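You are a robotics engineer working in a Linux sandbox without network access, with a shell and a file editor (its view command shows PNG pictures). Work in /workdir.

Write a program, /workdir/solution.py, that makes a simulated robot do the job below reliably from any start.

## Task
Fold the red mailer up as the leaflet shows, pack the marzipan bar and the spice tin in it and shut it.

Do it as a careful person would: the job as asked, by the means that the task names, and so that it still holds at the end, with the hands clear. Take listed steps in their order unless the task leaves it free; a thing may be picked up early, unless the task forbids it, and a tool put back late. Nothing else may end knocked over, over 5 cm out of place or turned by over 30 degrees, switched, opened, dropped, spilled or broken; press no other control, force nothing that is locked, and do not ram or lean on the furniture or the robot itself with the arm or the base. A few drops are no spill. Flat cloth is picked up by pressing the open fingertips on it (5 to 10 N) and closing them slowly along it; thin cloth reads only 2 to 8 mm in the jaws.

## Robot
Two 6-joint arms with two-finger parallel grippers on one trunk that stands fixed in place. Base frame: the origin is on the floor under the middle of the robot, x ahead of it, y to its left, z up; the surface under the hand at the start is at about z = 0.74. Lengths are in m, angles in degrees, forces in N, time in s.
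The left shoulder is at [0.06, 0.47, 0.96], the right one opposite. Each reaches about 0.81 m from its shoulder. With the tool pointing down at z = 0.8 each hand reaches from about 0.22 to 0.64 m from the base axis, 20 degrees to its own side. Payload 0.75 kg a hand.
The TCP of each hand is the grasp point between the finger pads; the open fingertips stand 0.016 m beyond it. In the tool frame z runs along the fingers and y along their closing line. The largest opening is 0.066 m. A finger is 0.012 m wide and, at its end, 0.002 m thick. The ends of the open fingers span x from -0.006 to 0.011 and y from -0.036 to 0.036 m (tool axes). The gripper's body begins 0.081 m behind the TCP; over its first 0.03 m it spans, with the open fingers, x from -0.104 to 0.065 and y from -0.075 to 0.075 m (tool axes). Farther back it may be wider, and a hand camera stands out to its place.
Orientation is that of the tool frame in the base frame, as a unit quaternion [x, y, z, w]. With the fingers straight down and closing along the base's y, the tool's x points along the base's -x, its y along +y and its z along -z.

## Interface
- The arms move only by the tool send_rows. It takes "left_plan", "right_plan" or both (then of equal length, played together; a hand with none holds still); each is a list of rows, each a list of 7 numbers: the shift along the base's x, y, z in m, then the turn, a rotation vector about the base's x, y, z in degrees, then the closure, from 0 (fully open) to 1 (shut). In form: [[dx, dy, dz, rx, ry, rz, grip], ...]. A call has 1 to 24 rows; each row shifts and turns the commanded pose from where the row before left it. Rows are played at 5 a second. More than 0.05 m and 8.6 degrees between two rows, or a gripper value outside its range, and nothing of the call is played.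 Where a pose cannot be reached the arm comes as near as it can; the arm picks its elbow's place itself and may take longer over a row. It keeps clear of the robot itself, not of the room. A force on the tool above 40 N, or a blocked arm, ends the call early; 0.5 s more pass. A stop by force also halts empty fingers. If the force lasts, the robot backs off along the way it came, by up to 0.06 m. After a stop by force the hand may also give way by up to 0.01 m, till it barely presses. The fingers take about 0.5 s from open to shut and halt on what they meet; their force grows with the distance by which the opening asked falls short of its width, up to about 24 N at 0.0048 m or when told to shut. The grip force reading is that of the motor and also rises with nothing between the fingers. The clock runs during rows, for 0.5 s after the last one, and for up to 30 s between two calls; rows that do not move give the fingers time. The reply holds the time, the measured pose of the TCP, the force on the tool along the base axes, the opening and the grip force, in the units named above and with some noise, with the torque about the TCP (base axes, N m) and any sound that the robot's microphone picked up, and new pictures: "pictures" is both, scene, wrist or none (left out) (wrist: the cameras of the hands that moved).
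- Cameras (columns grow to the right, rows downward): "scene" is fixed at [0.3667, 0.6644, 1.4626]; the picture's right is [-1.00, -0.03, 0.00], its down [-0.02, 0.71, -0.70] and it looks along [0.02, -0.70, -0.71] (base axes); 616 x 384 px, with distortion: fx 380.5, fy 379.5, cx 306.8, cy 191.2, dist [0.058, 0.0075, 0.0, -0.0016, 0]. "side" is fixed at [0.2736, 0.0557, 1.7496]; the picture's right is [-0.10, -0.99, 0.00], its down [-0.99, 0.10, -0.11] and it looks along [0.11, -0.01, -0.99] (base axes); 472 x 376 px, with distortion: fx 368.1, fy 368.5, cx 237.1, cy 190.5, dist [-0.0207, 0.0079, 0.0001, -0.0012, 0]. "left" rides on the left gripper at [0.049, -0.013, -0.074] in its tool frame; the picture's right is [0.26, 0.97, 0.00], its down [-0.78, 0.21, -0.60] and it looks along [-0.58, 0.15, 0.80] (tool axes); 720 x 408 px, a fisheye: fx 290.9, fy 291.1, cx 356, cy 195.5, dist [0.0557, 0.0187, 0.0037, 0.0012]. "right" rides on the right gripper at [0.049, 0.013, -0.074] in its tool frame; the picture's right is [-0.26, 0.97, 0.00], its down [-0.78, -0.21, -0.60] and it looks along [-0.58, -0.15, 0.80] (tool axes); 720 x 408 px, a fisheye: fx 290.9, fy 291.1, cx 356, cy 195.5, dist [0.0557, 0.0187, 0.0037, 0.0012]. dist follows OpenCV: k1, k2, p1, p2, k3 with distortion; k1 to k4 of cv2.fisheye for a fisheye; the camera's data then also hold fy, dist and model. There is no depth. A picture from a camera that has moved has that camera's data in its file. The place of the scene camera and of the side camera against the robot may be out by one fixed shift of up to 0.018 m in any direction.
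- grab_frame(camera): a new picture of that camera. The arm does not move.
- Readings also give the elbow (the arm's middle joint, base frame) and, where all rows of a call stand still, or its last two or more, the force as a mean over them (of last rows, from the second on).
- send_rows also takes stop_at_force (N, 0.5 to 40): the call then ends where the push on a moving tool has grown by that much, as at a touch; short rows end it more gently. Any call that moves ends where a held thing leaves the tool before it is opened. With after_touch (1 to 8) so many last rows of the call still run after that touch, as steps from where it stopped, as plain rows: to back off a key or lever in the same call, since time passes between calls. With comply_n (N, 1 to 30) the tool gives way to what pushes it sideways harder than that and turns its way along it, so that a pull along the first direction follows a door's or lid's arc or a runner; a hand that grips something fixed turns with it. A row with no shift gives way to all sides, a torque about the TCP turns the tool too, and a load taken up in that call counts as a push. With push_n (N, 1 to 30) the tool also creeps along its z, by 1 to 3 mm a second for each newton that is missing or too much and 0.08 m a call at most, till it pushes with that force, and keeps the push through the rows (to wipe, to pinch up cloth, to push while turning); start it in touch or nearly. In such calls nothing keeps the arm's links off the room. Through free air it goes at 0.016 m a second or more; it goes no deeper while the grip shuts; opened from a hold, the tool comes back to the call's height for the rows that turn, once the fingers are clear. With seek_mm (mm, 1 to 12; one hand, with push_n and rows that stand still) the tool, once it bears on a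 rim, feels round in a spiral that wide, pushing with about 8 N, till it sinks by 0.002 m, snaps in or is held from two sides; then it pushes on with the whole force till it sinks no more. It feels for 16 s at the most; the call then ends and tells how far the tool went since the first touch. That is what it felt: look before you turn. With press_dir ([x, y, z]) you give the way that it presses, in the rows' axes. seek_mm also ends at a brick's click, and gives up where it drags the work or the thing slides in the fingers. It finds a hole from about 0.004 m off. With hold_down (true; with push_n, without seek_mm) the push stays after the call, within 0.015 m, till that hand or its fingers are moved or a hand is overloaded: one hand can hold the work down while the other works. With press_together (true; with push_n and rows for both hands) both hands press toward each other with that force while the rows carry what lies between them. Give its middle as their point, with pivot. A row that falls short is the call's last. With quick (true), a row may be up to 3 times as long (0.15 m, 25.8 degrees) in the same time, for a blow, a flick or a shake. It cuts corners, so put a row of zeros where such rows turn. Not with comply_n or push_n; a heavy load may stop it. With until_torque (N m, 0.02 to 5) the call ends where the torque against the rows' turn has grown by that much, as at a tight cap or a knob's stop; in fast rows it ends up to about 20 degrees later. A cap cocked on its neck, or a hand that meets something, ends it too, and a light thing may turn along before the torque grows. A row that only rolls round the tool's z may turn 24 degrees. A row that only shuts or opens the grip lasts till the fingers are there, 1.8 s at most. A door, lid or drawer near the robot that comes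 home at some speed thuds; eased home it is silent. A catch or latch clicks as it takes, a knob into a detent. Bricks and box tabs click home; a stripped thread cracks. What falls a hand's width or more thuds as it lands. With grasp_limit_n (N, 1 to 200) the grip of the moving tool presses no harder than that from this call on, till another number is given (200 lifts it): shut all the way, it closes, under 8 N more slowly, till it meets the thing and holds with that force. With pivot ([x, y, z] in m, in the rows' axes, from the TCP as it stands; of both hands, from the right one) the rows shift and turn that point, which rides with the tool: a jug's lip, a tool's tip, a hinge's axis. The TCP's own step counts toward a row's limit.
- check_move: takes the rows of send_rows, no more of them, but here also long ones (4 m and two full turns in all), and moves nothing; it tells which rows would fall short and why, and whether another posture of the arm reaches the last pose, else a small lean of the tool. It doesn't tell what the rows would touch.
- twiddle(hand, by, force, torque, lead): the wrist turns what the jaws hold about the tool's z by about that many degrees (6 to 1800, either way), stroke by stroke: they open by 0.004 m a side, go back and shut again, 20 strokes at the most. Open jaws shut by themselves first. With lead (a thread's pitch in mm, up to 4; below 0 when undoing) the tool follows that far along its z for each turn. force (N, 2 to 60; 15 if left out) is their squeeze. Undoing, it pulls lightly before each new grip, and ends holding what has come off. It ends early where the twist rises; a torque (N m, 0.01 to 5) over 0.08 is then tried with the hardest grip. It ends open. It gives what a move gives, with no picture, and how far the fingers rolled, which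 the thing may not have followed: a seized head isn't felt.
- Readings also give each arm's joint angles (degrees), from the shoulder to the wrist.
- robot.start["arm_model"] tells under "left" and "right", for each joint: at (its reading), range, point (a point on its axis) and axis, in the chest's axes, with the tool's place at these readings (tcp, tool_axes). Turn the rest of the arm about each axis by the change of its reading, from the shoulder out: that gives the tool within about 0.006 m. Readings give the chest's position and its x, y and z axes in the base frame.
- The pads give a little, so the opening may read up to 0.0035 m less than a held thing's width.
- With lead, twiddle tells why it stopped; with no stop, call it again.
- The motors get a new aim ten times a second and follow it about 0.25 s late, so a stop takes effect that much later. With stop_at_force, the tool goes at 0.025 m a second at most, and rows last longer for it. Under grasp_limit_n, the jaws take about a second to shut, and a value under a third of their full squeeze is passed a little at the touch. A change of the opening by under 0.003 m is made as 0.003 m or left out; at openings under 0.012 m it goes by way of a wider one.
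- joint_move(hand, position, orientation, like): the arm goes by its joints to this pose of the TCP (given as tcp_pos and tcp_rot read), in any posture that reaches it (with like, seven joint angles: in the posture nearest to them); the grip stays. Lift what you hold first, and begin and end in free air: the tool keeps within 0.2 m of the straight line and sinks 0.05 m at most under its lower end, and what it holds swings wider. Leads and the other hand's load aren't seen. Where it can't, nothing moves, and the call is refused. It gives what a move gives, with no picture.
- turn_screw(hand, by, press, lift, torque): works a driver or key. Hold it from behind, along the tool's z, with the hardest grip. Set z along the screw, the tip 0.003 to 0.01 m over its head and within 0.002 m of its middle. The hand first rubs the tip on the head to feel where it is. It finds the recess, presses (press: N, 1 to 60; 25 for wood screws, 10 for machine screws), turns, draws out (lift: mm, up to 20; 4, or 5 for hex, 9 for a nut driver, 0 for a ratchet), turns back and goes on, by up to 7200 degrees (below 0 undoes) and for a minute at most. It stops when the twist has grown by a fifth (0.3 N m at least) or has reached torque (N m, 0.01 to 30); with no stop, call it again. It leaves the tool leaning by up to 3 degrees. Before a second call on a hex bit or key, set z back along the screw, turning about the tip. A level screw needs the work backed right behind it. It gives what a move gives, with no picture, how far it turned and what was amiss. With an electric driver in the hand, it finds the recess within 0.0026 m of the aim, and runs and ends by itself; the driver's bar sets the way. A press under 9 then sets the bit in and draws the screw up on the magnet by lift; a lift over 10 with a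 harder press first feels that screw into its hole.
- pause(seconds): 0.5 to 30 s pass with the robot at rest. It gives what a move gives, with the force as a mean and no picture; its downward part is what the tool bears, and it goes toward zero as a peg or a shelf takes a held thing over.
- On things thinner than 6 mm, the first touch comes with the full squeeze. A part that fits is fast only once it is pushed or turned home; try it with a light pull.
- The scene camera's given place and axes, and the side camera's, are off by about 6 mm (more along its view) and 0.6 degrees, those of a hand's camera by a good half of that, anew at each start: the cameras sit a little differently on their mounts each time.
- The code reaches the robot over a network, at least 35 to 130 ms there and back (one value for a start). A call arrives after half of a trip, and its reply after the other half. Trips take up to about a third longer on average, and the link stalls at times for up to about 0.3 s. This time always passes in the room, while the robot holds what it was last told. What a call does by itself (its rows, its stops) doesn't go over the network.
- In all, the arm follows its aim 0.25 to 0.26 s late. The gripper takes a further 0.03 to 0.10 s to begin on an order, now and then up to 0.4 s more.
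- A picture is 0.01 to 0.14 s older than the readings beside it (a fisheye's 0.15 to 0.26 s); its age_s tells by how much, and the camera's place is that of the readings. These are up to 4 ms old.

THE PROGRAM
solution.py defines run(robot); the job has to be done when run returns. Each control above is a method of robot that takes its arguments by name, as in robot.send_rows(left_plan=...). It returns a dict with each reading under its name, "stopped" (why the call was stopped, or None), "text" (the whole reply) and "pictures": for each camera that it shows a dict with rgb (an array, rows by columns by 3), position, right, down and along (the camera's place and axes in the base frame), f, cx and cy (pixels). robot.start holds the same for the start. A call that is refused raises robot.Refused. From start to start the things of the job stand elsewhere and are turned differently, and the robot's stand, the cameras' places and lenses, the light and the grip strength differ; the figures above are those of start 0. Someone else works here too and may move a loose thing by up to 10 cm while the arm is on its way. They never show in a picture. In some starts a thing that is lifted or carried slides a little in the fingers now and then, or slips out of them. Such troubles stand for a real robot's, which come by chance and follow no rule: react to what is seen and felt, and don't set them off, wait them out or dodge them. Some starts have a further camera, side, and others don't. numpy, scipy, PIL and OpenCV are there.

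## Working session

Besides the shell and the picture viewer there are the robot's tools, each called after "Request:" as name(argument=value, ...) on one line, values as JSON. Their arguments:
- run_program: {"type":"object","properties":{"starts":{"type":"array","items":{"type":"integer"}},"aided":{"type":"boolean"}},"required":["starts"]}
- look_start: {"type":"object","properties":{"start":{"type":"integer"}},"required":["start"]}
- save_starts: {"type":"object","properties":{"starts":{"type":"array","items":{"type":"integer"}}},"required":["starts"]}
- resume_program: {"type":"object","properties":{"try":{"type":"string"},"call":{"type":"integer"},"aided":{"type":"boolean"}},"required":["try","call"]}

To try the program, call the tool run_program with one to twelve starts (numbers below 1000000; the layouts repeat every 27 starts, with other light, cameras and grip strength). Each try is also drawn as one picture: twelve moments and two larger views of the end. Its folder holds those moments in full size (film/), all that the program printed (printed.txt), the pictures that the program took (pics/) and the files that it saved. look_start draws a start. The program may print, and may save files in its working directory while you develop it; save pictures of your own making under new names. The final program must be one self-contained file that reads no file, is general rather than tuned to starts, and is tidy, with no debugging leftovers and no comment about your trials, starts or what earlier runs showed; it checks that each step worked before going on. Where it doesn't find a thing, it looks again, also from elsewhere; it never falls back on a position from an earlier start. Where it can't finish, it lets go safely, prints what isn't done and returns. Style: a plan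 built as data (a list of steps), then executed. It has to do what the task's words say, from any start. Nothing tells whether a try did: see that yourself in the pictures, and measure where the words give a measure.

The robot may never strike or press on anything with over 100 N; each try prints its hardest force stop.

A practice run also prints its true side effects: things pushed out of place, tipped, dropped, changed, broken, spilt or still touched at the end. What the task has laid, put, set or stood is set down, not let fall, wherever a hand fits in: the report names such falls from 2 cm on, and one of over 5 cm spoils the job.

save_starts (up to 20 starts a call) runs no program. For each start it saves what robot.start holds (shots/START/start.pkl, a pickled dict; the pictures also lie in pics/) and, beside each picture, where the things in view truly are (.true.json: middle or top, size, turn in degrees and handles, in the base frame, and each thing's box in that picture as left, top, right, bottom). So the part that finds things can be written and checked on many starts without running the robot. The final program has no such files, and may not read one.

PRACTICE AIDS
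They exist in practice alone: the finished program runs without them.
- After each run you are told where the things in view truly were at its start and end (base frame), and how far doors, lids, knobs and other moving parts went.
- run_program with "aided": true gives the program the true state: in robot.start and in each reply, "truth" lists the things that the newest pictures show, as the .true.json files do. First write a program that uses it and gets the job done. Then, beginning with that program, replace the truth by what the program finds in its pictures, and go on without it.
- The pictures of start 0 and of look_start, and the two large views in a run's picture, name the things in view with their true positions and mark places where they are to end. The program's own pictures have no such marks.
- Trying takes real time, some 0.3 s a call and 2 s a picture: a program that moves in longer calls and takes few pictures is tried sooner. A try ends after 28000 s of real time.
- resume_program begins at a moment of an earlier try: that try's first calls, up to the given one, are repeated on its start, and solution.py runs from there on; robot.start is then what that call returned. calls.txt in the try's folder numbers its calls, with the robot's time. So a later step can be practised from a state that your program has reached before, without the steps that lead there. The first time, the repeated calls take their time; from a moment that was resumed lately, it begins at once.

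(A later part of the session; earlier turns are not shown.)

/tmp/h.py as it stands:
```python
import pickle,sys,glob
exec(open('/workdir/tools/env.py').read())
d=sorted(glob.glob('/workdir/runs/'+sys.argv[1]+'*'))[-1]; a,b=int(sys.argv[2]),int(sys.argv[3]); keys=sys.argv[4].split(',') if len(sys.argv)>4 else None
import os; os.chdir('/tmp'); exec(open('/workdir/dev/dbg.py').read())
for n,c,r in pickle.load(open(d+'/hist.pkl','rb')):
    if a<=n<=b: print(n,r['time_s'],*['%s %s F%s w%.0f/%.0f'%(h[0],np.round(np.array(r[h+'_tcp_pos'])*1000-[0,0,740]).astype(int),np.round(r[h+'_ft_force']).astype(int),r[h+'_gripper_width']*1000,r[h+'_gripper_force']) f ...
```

Request:
run_program(starts=[0,1,2,3,4,6,7,8], aided=true)

```text
start 0: the program ran to its end; ended at 280 s after 175 calls; force stops 4, the hardest at 40 N; side effects: none; picture: runs/049_start0/film.png
truly, at the start (base frame, m): red mailer middle [0.317, 0.01, 0.741], turned -112.0 degrees; marzipan bar middle [0.408, 0.322, 0.749], turned -23.0 degrees; red mailer inside top [0.321, 0.008, 0.743], turned -112.0 degrees; spice tin middle [0.473, -0.269, 0.749], turned -147.0 degrees; red mailer right lid wing middle [0.437, -0.159, 0.741], turned to 0.0 degrees (shut 90.0, open 0.0); red mailer right back ear middle [0.352, -0.134, 0.741], turned to 0.0 degrees (shut 90.0, open 0.0); red mailer lid middle [0.479, -0.057, 0.741], turned to -0.0 degrees (shut 90.0, open 0.0); red mailer right wall top middle [0.254, -0.143, 0.741], turned to 0.0 degrees (shut 90.0, open 0.0); red mailer right outer wall middle [0.268, -0.11, 0.741], turned to -0.0 degrees (shut 90.0, open 0.0); red mailer right inner wall middle [0.241, -0.174, 0.741], turned to 0.0 degrees (shut 90.0, open 0.0); red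 mailer back wall middle [0.399, -0.024, 0.741], turned to -0.0 degrees (shut 90.0, open 0.0); red mailer tuck flap middle [0.555, -0.088, 0.741], turned to -0.0 degrees (shut 90.0, open 0.0); red mailer left front ear middle [0.283, 0.154, 0.741], turned to -0.0 degrees (shut 90.0, open 0.0); red mailer left outer wall middle [0.367, 0.13, 0.741], turned to -0.0 degrees (shut 90.0, open 0.0); red mailer left wall top middle [0.38, 0.162, 0.741], turned to 0.0 degrees (shut 90.0, open 0.0); red mailer left inner wall middle [0.393, 0.194, 0.741], turned to 0.0 degrees (shut 90.0, open 0.0)
truly, at the end (base frame, m): red mailer middle [0.351, 0.006, 0.742], turned -91.0 degrees; marzipan bar middle [0.296, 0.377, 0.749], turned -90.0 degrees; red mailer inside top [0.355, 0.006, 0.743], turned -91.0 degrees; spice tin middle [0.303, -0.374, 0.749], turned -89.0 degrees; red mailer left wall top middle [0.355, 0.171, 0.742], turned to -0.0 degrees (shut 90.0, open 0.0); red mailer left outer wall middle [0.354, 0.136, 0.742], turned to 0.0 degrees (shut 90.0, open 0.0); red mailer left inner wall middle [0.356, 0.205, 0.742], turned to -0.0 degrees (shut 90.0, open 0.0); red mailer right front ear middle [0.262, -0.112, 0.742], turned to 0.3 degrees (shut 90.0, open 0.0); red mailer right outer wall middle [0.348, -0.124, 0.742], turned to 0.0 degrees (shut 90.0, open 0.0); red mailer right wall top middle [0.348, -0.159, 0.742], turned to -0.0 degrees (shut 90.0, open 0.0); red mailer left front ear middle [0.267, 0.128, 0.742], turned to 0.4 degrees (shut 90.0, open 0.0); red mailer right inner wall middle [0.347, -0.193, 0.742], turned to -0.0 degrees (shut 90.0, open 0.0); red mailer left back ear middle [0.441, 0.124, 0.742], turned to 0.5 degrees (shut 90.0,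 open 0.0); red mailer right back ear middle [0.435, -0.116, 0.742], turned to 0.7 degrees (shut 90.0, open 0.0); red mailer front wall middle [0.264, 0.008, 0.742], turned to 0.3 degrees (shut 90.0, open 0.0); red mailer back wall middle [0.439, 0.004, 0.742], turned to -0.0 degrees (shut 90.0, open 0.0)
truly, parts that move: red mailer right lid wing turns from 90 (shut) to 0 (open) degrees: 0 at the start, 0 to 0.3 on the way, 0.3 at the end; red mailer right back ear turns from 90 (shut) to 0 (open) degrees: 0 at the start, 0 to 0.7 on the way, 0.7 at the end; red mailer lid turns from 90 (shut) to 0 (open) degrees: -0 at the start, -0.1 to -0 on the way, 0 at the end; red mailer right wall top turns from 90 (shut) to 0 (open) degrees: 0 at the start, 0 to 0 on the way, -0 at the end; red mailer right outer wall turns from 90 (shut) to 0 (open) degrees: -0 at the start, -0 to 0.2 on the way, 0 at the end; red mailer right inner wall turns from 90 (shut) to 0 (open) degrees: 0 at the start, 0 to 0 on the way, -0 at the end; red mailer back wall turns from 90 (shut) to 0 (open) degrees: -0 at the start, -0 to 0.1 on the way, -0 at the end; red mailer tuck flap turns from 90 (shut) to 0 (open) degrees: -0 at the start, -0 to -0 on the way, -0 at the end
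raise the back wall: a move was cut short (stopped in row 4 (right hand): the force on the tool passed its limit at 40 N (the readings are from after the stop); the commanded pose is now the measured one)
raise the back wall: a move was cut short (stopped in row 4 (right hand): the force on the tool passed its limit at 40 N (the readings are from after the stop); the commanded pose is now the measured one)
raise the back wall: a move was cut short (stopped in row 2 (right hand): the force on the tool passed its limit at 40 N (the readings are from after the stop); the commanded pose is now the measured one)
raise the back wall: a move was cut short (stopped in row 4 (right hand): the force on the tool passed its limit at 40 N (the readings are from after the stop); the commanded pose is now the measured one)
raise the back wall: the mailer does not slide to its place
Not done: raise the back wall, fold the back wall up, fold the front wall up, fold the right ears in, fold the left ears in, lift the right side, bend the right side at its top, stand both walls upright, roll the right side in and lock it, lift the left side, bend the left side at its top, roll the left side in and lock it, pack the spice tin, pack the marzipan bar, fold the left wing in, fold the right wing in, bend the tuck flap, shut the lid

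start 1: the program ran to its end; ended at 274 s after 165 calls; force stops 4, the hardest at 40 N; side effects: none; picture: runs/049_start1/film.png
truly, at the start (base frame, m): red mailer middle [0.327, 0.06, 0.741], turned -57.0 degrees; marzipan bar middle [0.321, 0.303, 0.749], turned 7.0 degrees; red mailer inside top [0.331, 0.062, 0.743], turned -57.0 degrees; spice tin middle [0.476, -0.29, 0.749], turned -137.0 degrees; red mailer left back ear middle [0.333, 0.208, 0.741], turned to 0.0 degrees (shut 90.0, open 0.0); red mailer left lid wing middle [0.412, 0.248, 0.741], turned to 0.0 degrees (shut 90.0, open 0.0); red mailer right front ear middle [0.321, -0.088, 0.741], turned to -0.0 degrees (shut 90.0, open 0.0); red mailer back wall middle [0.401, 0.108, 0.741], turned to -0.0 degrees (shut 90.0, open 0.0); red mailer left outer wall middle [0.256, 0.168, 0.741], turned to -0.0 degrees (shut 90.0, open 0.0); red mailer lid middle [0.473, 0.156, 0.741], turned to -0.0 degrees (shut 90.0, open 0.0); red mailer right wall top middle [0.418, -0.078, 0.741], turned to 0.0 degrees (shut 90.0, open 0.0); red mailer right outer wall middle [0.399, -0.049, 0.741], turned to -0.0 degrees (shut 90.0, open 0.0); red mailer left wall top middle [0.236, 0.197, 0.741], turned to 0.0 degrees (shut 90.0, open 0.0); red mailer right inner wall middle [0.437, -0.106, 0.741], turned to 0.0 degrees (shut 90.0, open 0.0); red mailer left inner wall middle [0.218, 0.226, 0.741], turned to 0.0 degrees (shut 90.0, open 0.0); red mailer front wall middle [0.254, 0.011, 0.741], turned to 0.0 degrees (shut 90.0, open 0.0)
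truly, at the end (base frame, m): red mailer middle [0.339, -0.002, 0.741], turned -80.0 degrees; marzipan bar middle [0.29, 0.374, 0.749], turned -91.0 degrees; red mailer inside top [0.343, -0.002, 0.743], turned -80.0 degrees; spice tin middle [0.294, -0.376, 0.749], turned -89.0 degrees; red mailer right wall top middle [0.369, -0.165, 0.742], turned to -0.1 degrees (shut 90.0, open 0.0); red mailer right outer wall middle [0.363, -0.13, 0.742], turned to 0.4 degrees (shut 90.0, open 0.0); red mailer right inner wall middle [0.375, -0.198, 0.742], turned to -0.0 degrees (shut 90.0, open 0.0); red mailer left wall top middle [0.31, 0.16, 0.742], turned to 0.0 degrees (shut 90.0, open 0.0); red mailer left outer wall middle [0.316, 0.125, 0.742], turned to 0.0 degrees (shut 90.0, open 0.0); red mailer left front ear middle [0.233, 0.1, 0.742], turned to 0.1 degrees (shut 90.0, open 0.0); red mailer left inner wall middle [0.303, 0.193, 0.742], turned to 0.0 degrees (shut 90.0, open 0.0); red mailer right front ear middle [0.276, -0.136, 0.742], turned to 0.0 degrees (shut 90.0, open 0.0); red mailer right back ear middle [0.446, -0.105, 0.742], turned to 0.1 degrees (shut 90.0, open 0.0); red mailer left back ear middle [0.403, 0.131, 0.742], turned to 0.4 degrees (shut 90.0, open 0.0); red mailer front wall middle [0.253, -0.018, 0.742], turned to 0.2 degrees (shut 90.0, open 0.0); red mailer back wall middle [0.426, 0.014, 0.742], turned to 0.0 degrees (shut 90.0, open 0.0)
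truly, parts that move: red mailer left back ear turns from 90 (shut) to 0 (open) degrees: 0 at the start, 0 to 0.4 on the way, 0.4 at the end; red mailer left lid wing turns from 90 (shut) to 0 (open) degrees: 0 at the start, 0 to 0.1 on the way, 0.1 at the end; red mailer right front ear turns from 90 (shut) to 0 (open) degrees: -0 at the start, -0 to -0 on the way, 0 at the end; red mailer back wall turns from 90 (shut) to 0 (open) degrees: -0 at the start, -0 to 0.1 on the way, 0 at the end; red mailer left outer wall turns from 90 (shut) to 0 (open) degrees: -0 at the start, -0 to 0.2 on the way, 0 at the end; red mailer lid turns from 90 (shut) to 0 (open) degrees: -0 at the start, -0 to -0 on the way, -0 at the end; red mailer right wall top turns from 90 (shut) to 0 (open) degrees: 0 at the start, -0.1 to 0 on the way, -0.1 at the end; red mailer right outer wall turns from 90 (shut) to 0 (open) degrees: -0 at the start, -0 to 0.6 on the way, 0.4 at the end
raise the back wall: a move was cut short (stopped in row 4 (left hand): the force on the tool passed its limit at 40 N (the readings are from after the stop); the commanded pose is now the measured one)
raise the back wall: a move was cut short (stopped in row 4 (left hand): the force on the tool passed its limit at 40 N (the readings are from after the stop); the commanded pose is now the measured one)
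raise the back wall: a move was cut short (stopped in row 2 (left hand): the force on the tool passed its limit at 40 N (the readings are from after the stop); the commanded pose is now the measured one)
raise the back wall: a move was cut short (stopped in row 2 (left hand): the force on the tool passed its limit at 40 N (the readings are from after the stop); the commanded pose is now the measured one)
raise the back wall: the mailer does not slide to its place
Not done: raise the back wall, fold the back wall up, fold the front wall up, fold the right ears in, fold the left ears in, lift the right side, bend the right side at its top, stand both walls upright, roll the right side in and lock it, lift the left side, bend the left side at its top, roll the left side in and lock it, pack the spice tin, pack the marzipan bar, fold the left wing in, fold the right wing in, bend the tuck flap, shut the lid

start 2: the program ran to its end; ended at 175 s after 113 calls; force stops 0; side effects: none; picture: runs/049_start2/film.png
truly, at the start (base frame, m): red mailer middle [0.359, -0.001, 0.741], turned -89.0 degrees; marzipan bar middle [0.412, 0.305, 0.749], turned 13.0 degrees; red mailer inside top [0.363, -0.001, 0.743], turned -89.0 degrees; spice tin middle [0.264, -0.357, 0.749], turned 166.0 degrees; red mailer left inner wall middle [0.356, 0.198, 0.741], turned to 0.0 degrees (shut 90.0, open 0.0); red mailer left wall top middle [0.356, 0.164, 0.741], turned to 0.0 degrees (shut 90.0, open 0.0); red mailer left outer wall middle [0.357, 0.129, 0.741], turned to -0.0 degrees (shut 90.0, open 0.0); red mailer left back ear middle [0.444, 0.12, 0.741], turned to 0.0 degrees (shut 90.0, open 0.0); red mailer left front ear middle [0.27, 0.117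, 0.741], turned to -0.0 degrees (shut 90.0, open 0.0); red mailer right inner wall middle [0.362, -0.2, 0.741], turned to 0.0 degrees (shut 90.0, open 0.0); red mailer right wall top middle [0.361, -0.166, 0.741], turned to 0.0 degrees (shut 90.0, open 0.0); red mailer right outer wall middle [0.361, -0.131, 0.741], turned to -0.0 degrees (shut 90.0, open 0.0); red mailer left lid wing middle [0.532, 0.112, 0.741], turned to 0.0 degrees (shut 90.0, open 0.0); red mailer right back ear middle [0.447, -0.12, 0.741], turned to 0.0 degrees (shut 90.0, open 0.0); red mailer back wall middle [0.447, 0.0, 0.741], turned to -0.0 degrees (shut 90.0, open 0.0); red mailer right front ear middle [0.274, -0.122, 0.741], turned to -0.0 degrees (shut 90.0, open 0.0)
truly, at the end (base frame, m): red mailer middle [0.349, 0.001, 0.741], turned -87.0 degrees; marzipan bar middle [0.3, 0.377, 0.749], turned 90.0 degrees; red mailer inside top [0.353, 0.002, 0.743], turned -87.0 degrees; spice tin middle [0.297, -0.377, 0.749], turned -89.0 degrees; red mailer right wall top middle [0.357, -0.163, 0.742], turned to -0.0 degrees (shut 90.0, open 0.0); red mailer left wall top middle [0.341, 0.166, 0.742], turned to -0.0 degrees (shut 90.0, open 0.0); red mailer left outer wall middle [0.342, 0.131, 0.742], turned to 0.0 degrees (shut 90.0, open 0.0); red mailer right outer wall middle [0.355, -0.128, 0.742], turned to 0.0 degrees (shut 90.0, open 0.0); red mailer right inner wall middle [0.358, -0.197, 0.742], turned to -0.0 degrees (shut 90.0, open 0.0); red mailer left front ear middle [0.256, 0.117, 0.742], turned to 0.0 degrees (shut 90.0, open 0.0); red mailer left inner wall middle [0.339, 0.2, 0.742], turned to -0.0 degrees (shut 90.0, open 0.0); red mailer right front ear middle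 [0.268, -0.123, 0.742], turned to 0.0 degrees (shut 90.0, open 0.0); red mailer right back ear middle [0.43, -0.115, 0.765], turned to 0.1 degrees (shut 90.0, open 0.0); red mailer left back ear middle [0.418, 0.125, 0.765], turned to 0.0 degrees (shut 90.0, open 0.0); red mailer left lid wing middle [0.471, 0.117, 0.836], turned to 11.9 degrees (shut 90.0, open 0.0); red mailer right lid wing middle [0.485, -0.102, 0.833], turned to 0.2 degrees (shut 90.0, open 0.0)
truly, parts that move: red mailer left inner wall turns from 90 (shut) to 0 (open) degrees: 0 at the start, 0 to 0 on the way, -0 at the end; red mailer left wall top turns from 90 (shut) to 0 (open) degrees: 0 at the start, 0 to 0 on the way, -0 at the end; red mailer left outer wall turns from 90 (shut) to 0 (open) degrees: -0 at the start, -0 to 0.1 on the way, 0 at the end; red mailer left back ear turns from 90 (shut) to 0 (open) degrees: 0 at the start, 0 to 0 on the way, 0 at the end; red mailer left front ear turns from 90 (shut) to 0 (open) degrees: -0 at the start, -0 to -0 on the way, 0 at the end; red mailer right inner wall turns from 90 (shut) to 0 (open) degrees: 0 at the start, 0 to 0 on the way, -0 at the end; red mailer right wall top turns from 90 (shut) to 0 (open) degrees: 0 at the start, 0 to 0 on the way, -0 at the end; red mailer right outer wall turns from 90 (shut) to 0 (open) degrees: -0 at the start, -0 to 0.1 on the way, 0 at the end

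start 3: the program ran to its end; ended at 170 s after 104 calls; force stops 0; side effects: none; picture: runs/049_start3/film.png
truly, at the start (base frame, m): red mailer middle [0.352, -0.029, 0.741], turned -80.0 degrees; marzipan bar middle [0.394, 0.363, 0.749], turned 15.0 degrees; red mailer inside top [0.356, -0.028, 0.743], turned -80.0 degrees; spice tin middle [0.302, -0.307, 0.749], turned -133.0 degrees; red mailer right outer wall middle [0.375, -0.157, 0.741], turned to -0.0 degrees (shut 90.0, open 0.0); red mailer right front ear middle [0.288, -0.162, 0.741], turned to -0.0 degrees (shut 90.0, open 0.0); red mailer right wall top middle [0.381, -0.191, 0.741], turned to 0.0 degrees (shut 90.0, open 0.0); red mailer front wall middle [0.266, -0.044, 0.741], turned to 0.0 degrees (shut 90.0, open 0.0); red mailer right inner wall middle [0.387, -0.225, 0.741], turned to 0.0 degrees (shut 90.0, open 0.0); red mailer right back ear middle [0.458, -0.132, 0.741], turned to 0.0 degrees (shut 90.0, open 0.0); red mailer back wall middle [0.439, -0.014, 0.741], turned to -0.0 degrees (shut 90.0, open 0.0); red mailer left front ear middle [0.246, 0.074, 0.741], turned to -0.0 degrees (shut 90.0, open 0.0); red mailer left outer wall middle [0.33, 0.099, 0.741], turned to -0.0 degrees (shut 90.0, open 0.0); red mailer left wall top middle [0.324, 0.134, 0.741], turned to 0.0 degrees (shut 90.0, open 0.0); red mailer left inner wall middle [0.318, 0.167, 0.741], turned to 0.0 degrees (shut 90.0, open 0.0); red mailer right lid wing middle [0.544, -0.107, 0.741], turned to 0.0 degrees (shut 90.0, open 0.0)
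truly, at the end (base frame, m): red mailer middle [0.348, -0.004, 0.741], turned -80.0 degrees; marzipan bar middle [0.297, 0.374, 0.749], turned 90.0 degrees; red mailer inside top [0.351, -0.003, 0.743], turned -80.0 degrees; spice tin middle [0.295, -0.375, 0.749], turned -91.0 degrees; red mailer right wall top middle [0.377, -0.166, 0.742], turned to -0.0 degrees (shut 90.0, open 0.0); red mailer left wall top middle [0.318, 0.158, 0.742], turned to -0.0 degrees (shut 90.0, open 0.0); red mailer left outer wall middle [0.324, 0.124, 0.742], turned to 0.0 degrees (shut 90.0, open 0.0); red mailer right outer wall middle [0.371, -0.132, 0.742], turned to 0.1 degrees (shut 90.0, open 0.0); red mailer right inner wall middle [0.383, -0.2, 0.742], turned to -0.0 degrees (shut 90.0, open 0.0); red mailer left front ear middle [0.241, 0.099, 0.742], turned to 0.0 degrees (shut 90.0, open 0.0); red mailer left inner wall middle [0.312, 0.192, 0.742], turned to -0.0 degrees (shut 90.0, open 0.0); red mailer right front ear middle [0.284, -0.137, 0.742], turned to 0.2 degrees (shut 90.0, open 0.0); red mailer left back ear middle [0.401, 0.127, 0.765], turned to 0.0 degrees (shut 90.0, open 0.0); red mailer right back ear middle [0.443, -0.109, 0.765], turned to 0.3 degrees (shut 90.0, open 0.0); red mailer left lid wing middle [0.452, 0.126, 0.837], turned to 13.2 degrees (shut 90.0, open 0.0); red mailer right lid wing middle [0.496, -0.089, 0.834], turned to 0.2 degrees (shut 90.0, open 0.0)
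truly, parts that move: red mailer right outer wall turns from 90 (shut) to 0 (open) degrees: -0 at the start, -0 to 0.3 on the way, 0.1 at the end; red mailer right front ear turns from 90 (shut) to 0 (open) degrees: -0 at the start, -0 to 0.2 on the way, 0.2 at the end; red mailer right wall top turns from 90 (shut) to 0 (open) degrees: 0 at the start, 0 to 0 on the way, -0 at the end; red mailer front wall turns from 90 (shut) to 0 (open) degrees: 0 at the start, 0 to 0.2 on the way, 0.2 at the end; red mailer right inner wall turns from 90 (shut) to 0 (open) degrees: 0 at the start, 0 to 0 on the way, -0 at the end; red mailer right back ear turns from 90 (shut) to 0 (open) degrees: 0 at the start, 0 to 0.3 on the way, 0.3 at the end; red mailer back wall turns from 90 (shut) to 0 (open) degrees: -0 at the start, -0 to 112.5 on the way, 50.8 at the end; red mailer left front ear turns from 90 (shut) to 0 (open) degrees: -0 at the start, -0 to -0 on the way, 0 at the end

start 4: the program ran to its end; ended at 182 s after 109 calls; force stops 5, the hardest at 40 N; side effects: none; picture: runs/049_start4/film.png
truly, at the start (base frame, m): red mailer middle [0.294, 0.008, 0.741], turned -108.0 degrees; marzipan bar middle [0.45, 0.382, 0.749], turned -37.0 degrees; red mailer inside top [0.298, 0.007, 0.743], turned -108.0 degrees; spice tin middle [0.297, -0.356, 0.749], turned -135.0 degrees; red mailer left inner wall middle [0.357, 0.197, 0.741], turned to 0.0 degrees (shut 90.0, open 0.0); red mailer left wall top middle [0.346, 0.164, 0.741], turned to 0.0 degrees (shut 90.0, open 0.0); red mailer left outer wall middle [0.335, 0.131, 0.741], turned to -0.0 degrees (shut 90.0, open 0.0); red mailer left back ear middle [0.414, 0.094, 0.741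], turned to 0.0 degrees (shut 90.0, open 0.0); red mailer left lid wing middle [0.495, 0.058, 0.741], turned to 0.0 degrees (shut 90.0, open 0.0); red mailer left front ear middle [0.25, 0.149, 0.741], turned to -0.0 degrees (shut 90.0, open 0.0); red mailer right outer wall middle [0.254, -0.116, 0.741], turned to -0.0 degrees (shut 90.0, open 0.0); red mailer back wall middle [0.378, -0.02, 0.741], turned to -0.0 degrees (shut 90.0, open 0.0); red mailer right wall top middle [0.243, -0.149, 0.741], turned to 0.0 degrees (shut 90.0, open 0.0); red mailer right back ear middle [0.339, -0.133, 0.741], turned to 0.0 degrees (shut 90.0, open 0.0); red mailer right inner wall middle [0.232, -0.181, 0.741], turned to 0.0 degrees (shut 90.0, open 0.0); red mailer right front ear middle [0.175, -0.079, 0.741], turned to -0.0 degrees (shut 90.0, open 0.0)
truly, at the end (base frame, m): red mailer middle [0.323, 0.012, 0.741], turned -107.0 degrees; marzipan bar middle [0.309, 0.378, 0.749], turned -90.0 degrees; red mailer inside top [0.327, 0.011, 0.743], turned -107.0 degrees; spice tin middle [0.306, -0.379, 0.749], turned -91.0 degrees; red mailer left wall top middle [0.371, 0.17, 0.742], turned to -0.2 degrees (shut 90.0, open 0.0); red mailer right wall top middle [0.275, -0.145, 0.742], turned to -0.2 degrees (shut 90.0, open 0.0); red mailer right outer wall middle [0.285, -0.112, 0.742], turned to 0.4 degrees (shut 90.0, open 0.0); red mailer left outer wall middle [0.361, 0.136, 0.742], turned to 0.3 degrees (shut 90.0, open 0.0); red mailer left inner wall middle [0.381, 0.203, 0.742], turned to -0.1 degrees (shut 90.0, open 0.0); red mailer right inner wall middle [0.265, -0.178, 0.742], turned to -0.1 degrees (shut 90.0, open 0.0); red mailer left front ear middle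 [0.275, 0.152, 0.742], turned to 0.7 degrees (shut 90.0, open 0.0); red mailer right front ear middle [0.205, -0.077, 0.742], turned to 0.7 degrees (shut 90.0, open 0.0); red mailer right back ear middle [0.371, -0.128, 0.742], turned to 1.1 degrees (shut 90.0, open 0.0); red mailer left back ear middle [0.441, 0.101, 0.742], turned to 0.8 degrees (shut 90.0, open 0.0); red mailer front wall middle [0.239, 0.038, 0.742], turned to 0.5 degrees (shut 90.0, open 0.0); red mailer back wall middle [0.407, -0.014, 0.741], turned to 0.0 degrees (shut 90.0, open 0.0)
truly, parts that move: red mailer left inner wall turns from 90 (shut) to 0 (open) degrees: 0 at the start, -0.1 to 0 on the way, -0.1 at the end; red mailer left wall top turns from 90 (shut) to 0 (open) degrees: 0 at the start, -0.2 to 0 on the way, -0.2 at the end; red mailer left outer wall turns from 90 (shut) to 0 (open) degrees: -0 at the start, -0 to 0.5 on the way, 0.3 at the end; red mailer left back ear turns from 90 (shut) to 0 (open) degrees: 0 at the start, 0 to 0.8 on the way, 0.8 at the end; red mailer left lid wing turns from 90 (shut) to 0 (open) degrees: 0 at the start, 0 to 0 on the way, 0 at the end; red mailer left front ear turns from 90 (shut) to 0 (open) degrees: -0 at the start, -0 to 0.7 on the way, 0.7 at the end; red mailer right outer wall turns from 90 (shut) to 0 (open) degrees: -0 at the start, -0 to 0.5 on the way, 0.4 at the end; red mailer back wall turns from 90 (shut) to 0 (open) degrees: -0 at the start, -0 to -0 on the way, 0 at the end
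raise the back wall: a move was cut short (stopped in row 4 (right hand): the force on the tool passed its limit at 40 N (the readings are from after the stop); the commanded pose is now the measured one)
raise the back wall: a move was cut short (stopped in row 4 (left hand): the force on the tool passed its limit at 40 N (the readings are from after the stop); the commanded pose is now the measured one)
raise the back wall: a move was cut short (stopped in row 4 (right hand): the force on the tool passed its limit at 40 N (the readings are from after the stop); the commanded pose is now the measured one)
raise the back wall: a move was cut short (stopped in row 4 (right hand): the force on the tool passed its limit at 40 N (the readings are from after the stop); the commanded pose is now the measured one)
raise the back wall: a move was cut short (stopped in row 4 (left hand): the force on the tool passed its limit at 40 N (the readings are from after the stop); the commanded pose is now the measured one)
Not done: raise the back wall, fold the back wall up, fold the front wall up, fold the right ears in, fold the left ears in, lift the right side, bend the right side at its top, stand both walls upright, roll the right side in and lock it, lift the left side, bend the left side at its top, roll the left side in and lock it, pack the spice tin, pack the marzipan bar, fold the left wing in, fold the right wing in, bend the tuck flap, shut the lid

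start 6: the program ran to its end; ended at 173 s after 107 calls; force stops 0; side effects: none; picture: runs/049_start6/film.png
truly, at the start (base frame, m): red mailer middle [0.335, 0.011, 0.741], turned -84.0 degrees; marzipan bar middle [0.344, 0.32, 0.749], turned -40.0 degrees; red mailer inside top [0.339, 0.011, 0.743], turned -84.0 degrees; spice tin middle [0.406, -0.344, 0.749], turned -148.0 degrees; red mailer left outer wall middle [0.322, 0.14, 0.741], turned to -0.0 degrees (shut 90.0, open 0.0); red mailer right outer wall middle [0.348, -0.119, 0.741], turned to -0.0 degrees (shut 90.0, open 0.0); red mailer right wall top middle [0.351, -0.153, 0.741], turned to 0.0 degrees (shut 90.0, open 0.0); red mailer left wall top middle [0.318, 0.175, 0.741], turned to 0.0 degrees (shut 90.0, open 0.0); red mailer right inner wall middle [0.355, -0.187, 0.741], turned to 0.0 degrees (shut 90.0, open 0.0); red mailer left back ear middle [0.409, 0.139, 0.741], turned to 0.0 degrees (shut 90.0, open 0.0); red mailer right front ear middle [0.261, -0.117, 0.741], turned to -0.0 degrees (shut 90.0, open 0.0); red mailer left front ear middle [0.237, 0.121, 0.741], turned to -0.0 degrees (shut 90.0, open 0.0); red mailer left inner wall middle [0.315, 0.209, 0.741], turned to 0.0 degrees (shut 90.0, open 0.0); red mailer right back ear middle [0.433, -0.1, 0.741], turned to 0.0 degrees (shut 90.0, open 0.0); red mailer back wall middle [0.423, 0.02, 0.741], turned to -0.0 degrees (shut 90.0, open 0.0); red mailer front wall middle [0.247, 0.002, 0.741], turned to 0.0 degrees (shut 90.0, open 0.0)
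truly, at the end (base frame, m): red mailer middle [0.337, 0.015, 0.741], turned -84.0 degrees; marzipan bar middle [0.297, 0.377, 0.749], turned -89.0 degrees; red mailer inside top [0.341, 0.015, 0.743], turned -84.0 degrees; spice tin middle [0.298, -0.376, 0.749], turned -91.0 degrees; red mailer right wall top middle [0.354, -0.149, 0.742], turned to -0.0 degrees (shut 90.0, open 0.0); red mailer left wall top middle [0.32, 0.179, 0.742], turned to -0.0 degrees (shut 90.0, open 0.0); red mailer left outer wall middle [0.324, 0.144, 0.742], turned to 0.0 degrees (shut 90.0, open 0.0); red mailer right outer wall middle [0.351, -0.115, 0.742], turned to 0.0 degrees (shut 90.0, open 0.0); red mailer right inner wall middle [0.358, -0.183, 0.742], turned to -0.0 degrees (shut 90.0, open 0.0); red mailer left inner wall middle [0.317, 0.213, 0.742], turned to -0.0 degrees (shut 90.0, open 0.0); red mailer left front ear middle [0.239, 0.125, 0.742], turned to 0.0 degrees (shut 90.0, open 0.0); red mailer right front ear middle [0.264, -0.114, 0.742], turned to 0.0 degrees (shut 90.0, open 0.0); red mailer left back ear middle [0.4, 0.142, 0.765], turned to 0.0 degrees (shut 90.0, open 0.0); red mailer right back ear middle [0.425, -0.097, 0.765], turned to 0.1 degrees (shut 90.0, open 0.0); red mailer left lid wing middle [0.452, 0.137, 0.837], turned to 14.3 degrees (shut 90.0, open 0.0); red mailer right lid wing middle [0.48, -0.081, 0.833], turned to 0.2 degrees (shut 90.0, open 0.0)
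truly, parts that move: red mailer left outer wall turns from 90 (shut) to 0 (open) degrees: -0 at the start, -0 to 0.1 on the way, 0 at the end; red mailer right outer wall turns from 90 (shut) to 0 (open) degrees: -0 at the start, -0 to -0 on the way, 0 at the end; red mailer right wall top turns from 90 (shut) to 0 (open) degrees: 0 at the start, 0 to 0 on the way, -0 at the end; red mailer left wall top turns from 90 (shut) to 0 (open) degrees: 0 at the start, 0 to 0 on the way, -0 at the end; red mailer right inner wall turns from 90 (shut) to 0 (open) degrees: 0 at the start, 0 to 0 on the way, -0 at the end; red mailer left back ear turns from 90 (shut) to 0 (open) degrees: 0 at the start, 0 to 0 on the way, 0 at the end; red mailer right front ear turns from 90 (shut) to 0 (open) degrees: -0 at the start, -0 to -0 on the way, 0 at the end; red mailer left front ear turns from 90 (shut) to 0 (open) degrees: -0 at the start, -0 to -0 on the way, 0 at the end
set the marzipan bar aside: the marzipan bar is not where it was

start 7: the program ran to its end; ended at 356 s after 220 calls; force stops 3, the hardest at 40 N; side effects: none; picture: runs/049_start7/film.png
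truly, at the start (base frame, m): red mailer middle [0.325, 0.012, 0.741], turned -103.0 degrees; marzipan bar middle [0.474, 0.358, 0.749], turned -26.0 degrees; red mailer inside top [0.329, 0.011, 0.743], turned -103.0 degrees; spice tin middle [0.499, -0.32, 0.749], turned 155.0 degrees; red mailer left wall top middle [0.363, 0.173, 0.741], turned to 0.0 degrees (shut 90.0, open 0.0); red mailer left inner wall middle [0.371, 0.206, 0.741], turned to 0.0 degrees (shut 90.0, open 0.0); red mailer left outer wall middle [0.355, 0.139, 0.741], turned to -0.0 degrees (shut 90.0, open 0.0); red mailer right lid wing middle [0.47, -0.135, 0.741], turned to 0.0 degrees (shut 90.0, open 0.0); red mailer right back ear middle [0.382, -0.125, 0.741], turned to 0.0 degrees (shut 90.0, open 0.0); red mailer left back ear middle [0.437, 0.109, 0.741], turned to 0.0 degrees (shut 90.0, open 0.0); red mailer left front ear middle [0.268, 0.149, 0.741], turned to -0.0 degrees (shut 90.0, open 0.0); red mailer right inner wall middle [0.28, -0.182, 0.741], turned to 0.0 degrees (shut 90.0, open 0.0); red mailer right wall top middle [0.288, -0.148, 0.741], turned to 0.0 degrees (shut 90.0, open 0.0); red mailer right outer wall middle [0.296, -0.114, 0.741], turned to -0.0 degrees (shut 90.0, open 0.0); red mailer left lid wing middle [0.521, 0.079, 0.741], turned to 0.0 degrees (shut 90.0, open 0.0); red mailer back wall middle [0.411, -0.008, 0.741], turned to -0.0 degrees (shut 90.0, open 0.0)
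truly, at the end (base frame, m): red mailer middle [0.349, 0.004, 0.742], turned -93.0 degrees; marzipan bar middle [0.293, 0.377, 0.749], turned -90.0 degrees; red mailer inside top [0.353, 0.004, 0.743], turned -93.0 degrees; spice tin middle [0.299, -0.374, 0.749], turned 92.0 degrees; red mailer left wall top middle [0.359, 0.169, 0.742], turned to -0.1 degrees (shut 90.0, open 0.0); red mailer left outer wall middle [0.357, 0.134, 0.742], turned to 0.0 degrees (shut 90.0, open 0.0); red mailer left inner wall middle [0.361, 0.203, 0.742], turned to -0.0 degrees (shut 90.0, open 0.0); red mailer right wall top middle [0.339, -0.16, 0.742], turned to -0.0 degrees (shut 90.0, open 0.0); red mailer right outer wall middle [0.341, -0.125, 0.742], turned to 0.0 degrees (shut 90.0, open 0.0); red mailer right front ear middle [0.255, -0.11, 0.742], turned to 0.2 degrees (shut 90.0, open 0.0); red mailer left front ear middle [0.27, 0.129, 0.742], turned to 0.0 degrees (shut 90.0, open 0.0); red mailer right inner wall middle [0.337, -0.194, 0.742], turned to -0.0 degrees (shut 90.0, open 0.0); red mailer left back ear middle [0.443, 0.119, 0.742], turned to 0.3 degrees (shut 90.0, open 0.0); red mailer right back ear middle [0.428, -0.12, 0.742], turned to 0.3 degrees (shut 90.0, open 0.0); red mailer front wall middle [0.261, 0.01, 0.742], turned to 0.2 degrees (shut 90.0, open 0.0); red mailer back wall middle [0.437, -0.001, 0.741], turned to 0.0 degrees (shut 90.0, open 0.0)
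truly, parts that move: red mailer left wall top turns from 90 (shut) to 0 (open) degrees: 0 at the start, -0.1 to 0 on the way, -0.1 at the end; red mailer left inner wall turns from 90 (shut) to 0 (open) degrees: 0 at the start, 0 to 0 on the way, -0 at the end; red mailer left outer wall turns from 90 (shut) to 0 (open) degrees: -0 at the start, -0 to 0.4 on the way, 0 at the end; red mailer right lid wing turns from 90 (shut) to 0 (open) degrees: 0 at the start, 0 to 0 on the way, 0 at the end; red mailer right back ear turns from 90 (shut) to 0 (open) degrees: 0 at the start, 0 to 0.3 on the way, 0.3 at the end; red mailer left back ear turns from 90 (shut) to 0 (open) degrees: 0 at the start, 0 to 0.3 on the way, 0.3 at the end; red mailer left front ear turns from 90 (shut) to 0 (open) degrees: -0 at the start, -0 to -0 on the way, 0 at the end; red mailer right inner wall turns from 90 (shut) to 0 (open) degrees: 0 at the start, 0 to 0 on the way, -0 at the end
raise the back wall: a move was cut short (stopped in row 4 (right hand): the force on the tool passed its limit at 40 N (the readings are from after the stop); the commanded pose is now the measured one)
raise the back wall: a move was cut short (stopped in row 4 (right hand): the force on the tool passed its limit at 40 N (the readings are from after the stop); the commanded pose is now the measured one)
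raise the back wall: a move was cut short (stopped in row 4 (right hand): the force on the tool passed its limit at 40 N (the readings are from after the stop); the commanded pose is now the measured one)
raise the back wall: the mailer does not slide to its place
raise the back wall: the mailer does not slide to its place
Not done: raise the back wall, fold the back wall up, fold the front wall up, fold the right ears in, fold the left ears in, lift the right side, bend the right side at its top, stand both walls upright, roll the right side in and lock it, lift the left side, bend the left side at its top, roll the left side in and lock it, pack the spice tin, pack the marzipan bar, fold the left wing in, fold the right wing in, bend the tuck flap, shut the lid

start 8: the program ran to its end; ended at 185 s after 115 calls; force stops 0; side effects: none; picture: runs/049_start8/film.png
truly, at the start (base frame, m): red mailer middle [0.368, -0.014, 0.741], turned -86.0 degrees; marzipan bar middle [0.297, 0.315, 0.749], turned 19.0 degrees; red mailer inside top [0.372, -0.014, 0.743], turned -86.0 degrees; spice tin middle [0.44, -0.371, 0.749], turned 150.0 degrees; red mailer right inner wall middle [0.382, -0.213, 0.741], turned to 0.0 degrees (shut 90.0, open 0.0); red mailer right wall top middle [0.38, -0.179, 0.741], turned to 0.0 degrees (shut 90.0, open 0.0); red mailer right outer wall middle [0.377, -0.144, 0.741], turned to -0.0 degrees (shut 90.0, open 0.0); red mailer right front ear middle [0.29, -0.14, 0.741], turned to -0.0 degrees (shut 90.0, open 0.0); red mailer right back ear middle [0.463, -0.128, 0.741], turned to 0.0 degrees (shut 90.0, open 0.0); red mailer left outer wall middle [0.359, 0.115, 0.741], turned to -0.0 degrees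 (shut 90.0, open 0.0); red mailer left wall top middle [0.357, 0.15, 0.741], turned to 0.0 degrees (shut 90.0, open 0.0); red mailer left front ear middle [0.273, 0.099, 0.741], turned to -0.0 degrees (shut 90.0, open 0.0); red mailer left inner wall middle [0.354, 0.184, 0.741], turned to 0.0 degrees (shut 90.0, open 0.0); red mailer left back ear middle [0.446, 0.112, 0.741], turned to 0.0 degrees (shut 90.0, open 0.0); red mailer front wall middle [0.281, -0.02, 0.741], turned to 0.0 degrees (shut 90.0, open 0.0); red mailer right lid wing middle [0.55, -0.112, 0.741], turned to 0.0 degrees (shut 90.0, open 0.0)
truly, at the end (base frame, m): red mailer middle [0.356, 0.003, 0.741], turned -84.0 degrees; marzipan bar middle [0.297, 0.38, 0.749], turned -90.0 degrees; red mailer inside top [0.36, 0.004, 0.743], turned -84.0 degrees; spice tin middle [0.304, -0.373, 0.749], turned 91.0 degrees; red mailer right wall top middle [0.372, -0.161, 0.742], turned to -0.0 degrees (shut 90.0, open 0.0); red mailer right outer wall middle [0.369, -0.126, 0.742], turned to 0.0 degrees (shut 90.0, open 0.0); red mailer left wall top middle [0.34, 0.167, 0.742], turned to -0.0 degrees (shut 90.0, open 0.0); red mailer left outer wall middle [0.343, 0.132, 0.742], turned to 0.1 degrees (shut 90.0, open 0.0); red mailer right inner wall middle [0.376, -0.195, 0.742], turned to -0.0 degrees (shut 90.0, open 0.0); red mailer right front ear middle [0.282, -0.125, 0.742], turned to 0.0 degrees (shut 90.0, open 0.0); red mailer left front ear middle [0.258, 0.114, 0.742], turned to 0.0 degrees (shut 90.0, open 0.0); red mailer left inner wall middle [0.337, 0.201, 0.742], turned to -0.0 degrees (shut 90.0, open 0.0); red mailer left back ear middle [0.42, 0.13, 0.765], turned to 0.0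 degrees (shut 90.0, open 0.0); red mailer right back ear middle [0.444, -0.109, 0.765], turned to 0.1 degrees (shut 90.0, open 0.0); red mailer left lid wing middle [0.472, 0.125, 0.836], turned to 15.4 degrees (shut 90.0, open 0.0); red mailer right lid wing middle [0.499, -0.094, 0.833], turned to 0.2 degrees (shut 90.0, open 0.0)
truly, parts that move: red mailer right inner wall turns from 90 (shut) to 0 (open) degrees: 0 at the start, 0 to 0 on the way, -0 at the end; red mailer right wall top turns from 90 (shut) to 0 (open) degrees: 0 at the start, 0 to 0 on the way, -0 at the end; red mailer right outer wall turns from 90 (shut) to 0 (open) degrees: -0 at the start, -0 to -0 on the way, 0 at the end; red mailer right front ear turns from 90 (shut) to 0 (open) degrees: -0 at the start, -0 to -0 on the way, 0 at the end; red mailer right back ear turns from 90 (shut) to 0 (open) degrees: 0 at the start, 0 to 0.1 on the way, 0.1 at the end; red mailer left outer wall turns from 90 (shut) to 0 (open) degrees: -0 at the start, -0 to 0.1 on the way, 0.1 at the end; red mailer left wall top turns from 90 (shut) to 0 (open) degrees: 0 at the start, 0 to 0 on the way, -0 at the end; red mailer left front ear turns from 90 (shut) to 0 (open) degrees: -0 at the start, -0 to -0 on the way, 0 at the end
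```

```bash
cd /workdir; cat runs/049_start0/log.txt | cut -c1-220; cat tools/h.py
```

```text
    renew 1 left [0.0 0.0 0.0 0.0 0.0 0.0] -> [-0.1 0.3 0.0 -0.0 -0.1 -0.1]
    renew 2 right [0.0 -0.0 0.0 -0.2 -0.0 0.1] -> [-0.0 0.2 0.0 0.1 -0.0 -0.0]
STEP 0 find the blank call 2 t 1.6
  cal [(180, 0), (182, 1), (179, 1), (241, 3), (154, 1), (166, 5), (119, 8), (132, 11)] place [318.4 7.4 -23.2] err [1.4 -2.6 -1.2] t0 
STEP 1 set the spice tin aside call 14 t 16.4
    item 16 spice [472.2 -269.8 33.4] err [-0.8 -0.8 0.4] 
    item 18 spice [473.0 -272.0 34.5] err [0.0 -3.0 1.5] 
    item 23 spice [472.3 -272.0 31.9] err [-0.7 -3.0 -1.1] 
    held 29 w 51.8 [3.0 0.0 3.5] [0.0 0.0 0.0] err [-3.0 -0.9 -1.6] 1
    item 34 spice [300.7 -375.7 90.5] err [-2.3 -1.7 -0.5] 
STEP 2 set the marzipan bar aside call 34 t 53.0
    item 36 marzi [412.3 316.3 -24.4] err [4.3 -5.7 -1.3] 
    item 38 marzi [407.3 320.0 -21.0] err [-0.7 -2.0 2.0] 
    item 43 marzi [491.3 264.0 -26.6] err [5.3 -7.0 -1.7] 
    item 46 marzi [487.4 266.3 -24.4] err [1.4 -4.7 0.6] 
    item 49 marzi [485.9 267.0 -24.4] err [-0.1 -4.0 0.6] 
    held 55 w 45.0 [4.5 0.0 3.5] [0.0 -1.5 0.0] err [4.5 -2.3 -1.7] 0
    item 60 marzi [300.0 375.0 88.5] err [4.0 -2.0 -1.5] 
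STEP 3 raise the back wall call 60 t 92.3
    renew 62 right [0.2 0.2 -0.5 -2.9 0.3 2.8] -> [0.2 0.6 -0.6 -1.0 0.2 0.8]
    approach 64 157 33
   TEXT 66 stops so far: 1, the hardest at 40 N
   TEXT 66 stopped in row 4 (right hand): the force on the tool passed its limit at 40 N (the readings are from after the stop); the commanded pose is now the measured one
   TEXT 67 stops so far: 1, the hardest at 40 N
   TEXT 68 stops so far: 1, the hardest at 40 N
   TEXT 69 stops so far: 1, the hardest at 40 N
  survey 71 place [318.9 8.1 -22.8] err [-0.1 -1.9 -0.8] t0 B=0/0 lid=-1/? Lw=-1/?
  AMISS ['a move was cut short (stopped in row 4 (right hand): the force on the tool passed its limit at 40 N (the readings are from after the stop); the commanded pose is now the measured one)']
STEP 3 raise the back wall call 71 t 110.6
   TEXT 72 stops so far: 1, the hardest at 40 N
   TEXT 73 stops so far: 1, the hardest at 40 N
    renew 73 left [0.2 -0.1 -0.7 1.8 0.8 -2.5] -> [0.1 0.4 -0.8 0.1 0.5 0.1]
    approach 75 153 33
   TEXT 76 stops so far: 1, the hardest at 40 N
   TEXT 77 stops so far: 1, the hardest at 40 N
   TEXT 78 stops so far: 1, the hardest at 40 N
   TEXT 79 stops so far: 1, the hardest at 40 N
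   TEXT 80 stops so far: 1, the hardest at 40 N
   TEXT 81 stops so far: 1, the hardest at 40 N
   TEXT 82 stops so far: 1, the hardest at 40 N
  survey 84 place [338.5 2.7 -12.9] err [0.5 -3.3 -0.9] t0 
   TEXT 85 stops so far: 1, the hardest at 40 N
    approach 87 135 30
   TEXT 88 stops so far: 1, the hardest at 40 N
   TEXT 89 stops so far: 2, the hardest at 40 N
   TEXT 89 stopped in row 4 (right hand): the force on the tool passed its limit at 40 N (the readings are from after the stop); the commanded pose is now the measured one
   TEXT 90 stops so far: 2, the hardest at 40 N
   TEXT 91 stops so far: 2, the hardest at 40 N
   TEXT 92 stops so far: 2, the hardest at 40 N
   TEXT 93 stops so far: 2, the hardest at 40 N
    renew 93 right [0.3 -1.2 -1.1 -1.2 -3.3 1.0] -> [0.3 0.2 -0.0 0.5 -0.6 -0.2]
  survey 95 place [340.7 2.8 -12.2] err [0.7 -3.2 -1.2] t0 B=-0/-0 lid=0/? Lw=-1/?
  AMISS ['a move was cut short (stopped in row 4 (right hand): the force on the tool passed its limit at 40 N (the readings are from after the stop); the commanded pose is now the measured one)']
STEP 3 raise the back wall call 95 t 150.8
   TEXT 96 stops so far: 2, the hardest at 40 N
    approach 98 122 32
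   TEXT 99 stops so far: 2, the hardest at 40 N
   TEXT 100 stops so far: 2, the hardest at 40 N
   TEXT 101 stops so far: 3, the hardest at 40 N
   TEXT 101 stopped in row 2 (right hand): the force on the tool passed its limit at 40 N (the readings are from after the stop); the commanded pose is now the measured one
   TEXT 102 stops so far: 3, the hardest at 40 N
   TEXT 103 stops so far: 3, the hardest at 40 N
   TEXT 104 stops so far: 3, the hardest at 40 N
   TEXT 105 stops so far: 3, the hardest at 40 N
    renew 105 left [0.2 -0.5 -1.5 2.6 -1.3 -3.0] -> [0.1 0.1 0.5 0.3 -0.4 -0.2]
   TEXT 106 stops so far: 3, the hardest at 40 N
    renew 106 right [-0.0 -1.6 -0.6 -2.4 -2.6 2.7] -> [-0.1 0.1 -0.1 -0.5 -0.3 0.1]
  survey 108 place [347.4 11.7 -8.5] err [0.4 -3.3 -0.5] t0 B=-1/0 lid=0/? Lw=-1/?
  AMISS ['a move was cut short (stopped in row 2 (right hand): the force on the tool passed its limit at 40 N (the readings are from after the stop); the commanded pose is now the measured one)']
STEP 3 raise the back wall call 108 t 171.9
   TEXT 109 stops so far: 3, the hardest at 40 N
    approach 111 126 25
   TEXT 112 stops so far: 3, the hardest at 40 N
   TEXT 113 stops so far: 4, the hardest at 40 N
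   TEXT 113 stopped in row 4 (right hand): the force on the tool passed its limit at 40 N (the readings are from after the stop); the commanded pose is now the measured one
   TEXT 114 stops so far: 4, the hardest at 40 N
   TEXT 115 stops so far: 4, the hardest at 40 N
   TEXT 116 stops so far: 4, the hardest at 40 N
   TEXT 117 stops so far: 4, the hardest at 40 N
    renew 117 right [0.1 -1.5 -1.2 -2.3 -2.8 2.3] -> [0.2 -1.5 0.0 0.1 -0.7 -0.0]
  survey 119 place [348.0 10.3 -8.1] err [1.0 -2.7 -1.1] t0 B=0/-0 lid=-0/? Lw=0/?
  AMISS ['a move was cut short (stopped in row 4 (right hand): the force on the tool passed its limit at 40 N (the readings are from after the stop); the commanded pose is now the measured one)']
STEP 3 raise the back wall call 119 t 191.7
   TEXT 120 stops so far: 4, the hardest at 40 N
    approach 122 122 20
   TEXT 123 stops so far: 4, the hardest at 40 N
   TEXT 124 stops so far: 4, the hardest at 40 N
   TEXT 125 stops so far: 4, the hardest at 40 N
   TEXT 126 stops so far: 4, the hardest at 40 N
   TEXT 127 stops so far: 4, the hardest at 40 N
   TEXT 128 stops so far: 4, the hardest at 40 N
    renew 128 left [-0.4 -1.5 -0.9 1.6 -2.7 -1.9] -> [-0.1 -1.2 0.2 0.3 -0.7 -0.3]
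  survey 130 place [353.7 12.3 -6.3] err [0.7 -2.7 -0.3] t0 
   TEXT 131 stops so far: 4, the hardest at 40 N
    approach 133 133 13
   TEXT 134 stops so far: 4, the hardest at 40 N
   TEXT 135 stops so far: 4, the hardest at 40 N
   TEXT 136 stops so far: 4, the hardest at 40 N
   TEXT 137 stops so far: 4, the hardest at 40 N
   TEXT 138 stops so far: 4, the hardest at 40 N
  survey 140 place [351.2 7.5 -3.9] err [0.2 -3.5 -0.9] t0 
   TEXT 141 stops so far: 4, the hardest at 40 N
    approach 143 126 15
   TEXT 144 stops so far: 4, the hardest at 40 N
   TEXT 145 stops so far: 4, the hardest at 40 N
   TEXT 146 stops so far: 4, the hardest at 40 N
   TEXT 147 stops so far: 4, the hardest at 40 N
   TEXT 148 stops so far: 4, the hardest at 40 N
  survey 150 place [352.6 5.4 -3.3] err [0.6 -3.6 -0.3] t0 
   TEXT 151 stops so far: 4, the hardest at 40 N
    approach 153 127 11
   TEXT 154 stops so far: 4, the hardest at 40 N
   TEXT 155 stops so far: 4, the hardest at 40 N
   TEXT 156 stops so far: 4, the hardest at 40 N
   TEXT 157 stops so far: 4, the hardest at 40 N
   TEXT 158 stops so far: 4, the hardest at 40 N
  survey 160 place [352.6 4.9 -2.5] err [0.6 -3.1 -0.5] t0 
   TEXT 161 stops so far: 4, the hardest at 40 N
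   TEXT 164 stops so far: 4, the hardest at 40 N
   TEXT 165 stops so far: 4, the hardest at 40 N
   TEXT 166 stops so far: 4, the hardest at 40 N
   TEXT 167 stops so far: 4, the hardest at 40 N
   TEXT 168 stops so far: 4, the hardest at 40 N
  survey 170 place [351.4 3.2 -1.9] err [0.4 -2.8 -0.9] t0 
   TEXT 171 stops so far: 4, the hardest at 40 N
   TEXT 172 stops so far: 4, the hardest at 40 N
   TEXT 173 stops so far: 4, the hardest at 40 N
  survey 175 place [352.8 3.4 -1.9] err [1.8 -2.6 -0.9] t0 B=0/-0 lid=-0/? Lw=0/?
  AMISS ['the mailer does not slide to its place']
END 175 279.9 (351,6,742 y-1 t0) Rbe=0.7
# h.py RUN a b keys hands
import pickle,sys,glob
exec(open('/workdir/tools/env.py').read())
np.set_printoptions(formatter={'float':lambda v:'%.0f'%v})
a,b=int(sys.argv[2]),int(sys.argv[3]); keys=sys.argv[4].split(',') if len(sys.argv)>4 else None; hs=sys.argv[5] if len(sys.argv)>5 else 'lr'
for n,k,step,where,tips,place,c,r in history(sys.argv[1]):
    if a<=n<=b and k!='grab_frame': print(n,'>'.join(w for w in where if w.split(':')[0] not in('call','send','_attempt','attempt'))[:44],*['%s%s m%s w%.0f'%(h[0],tips[h][0],tips[h][0]-tips[h][1],r[h+'_gripper_width']*1000) for h in HANDS if h[0] in hs],tr(r,keys))
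```

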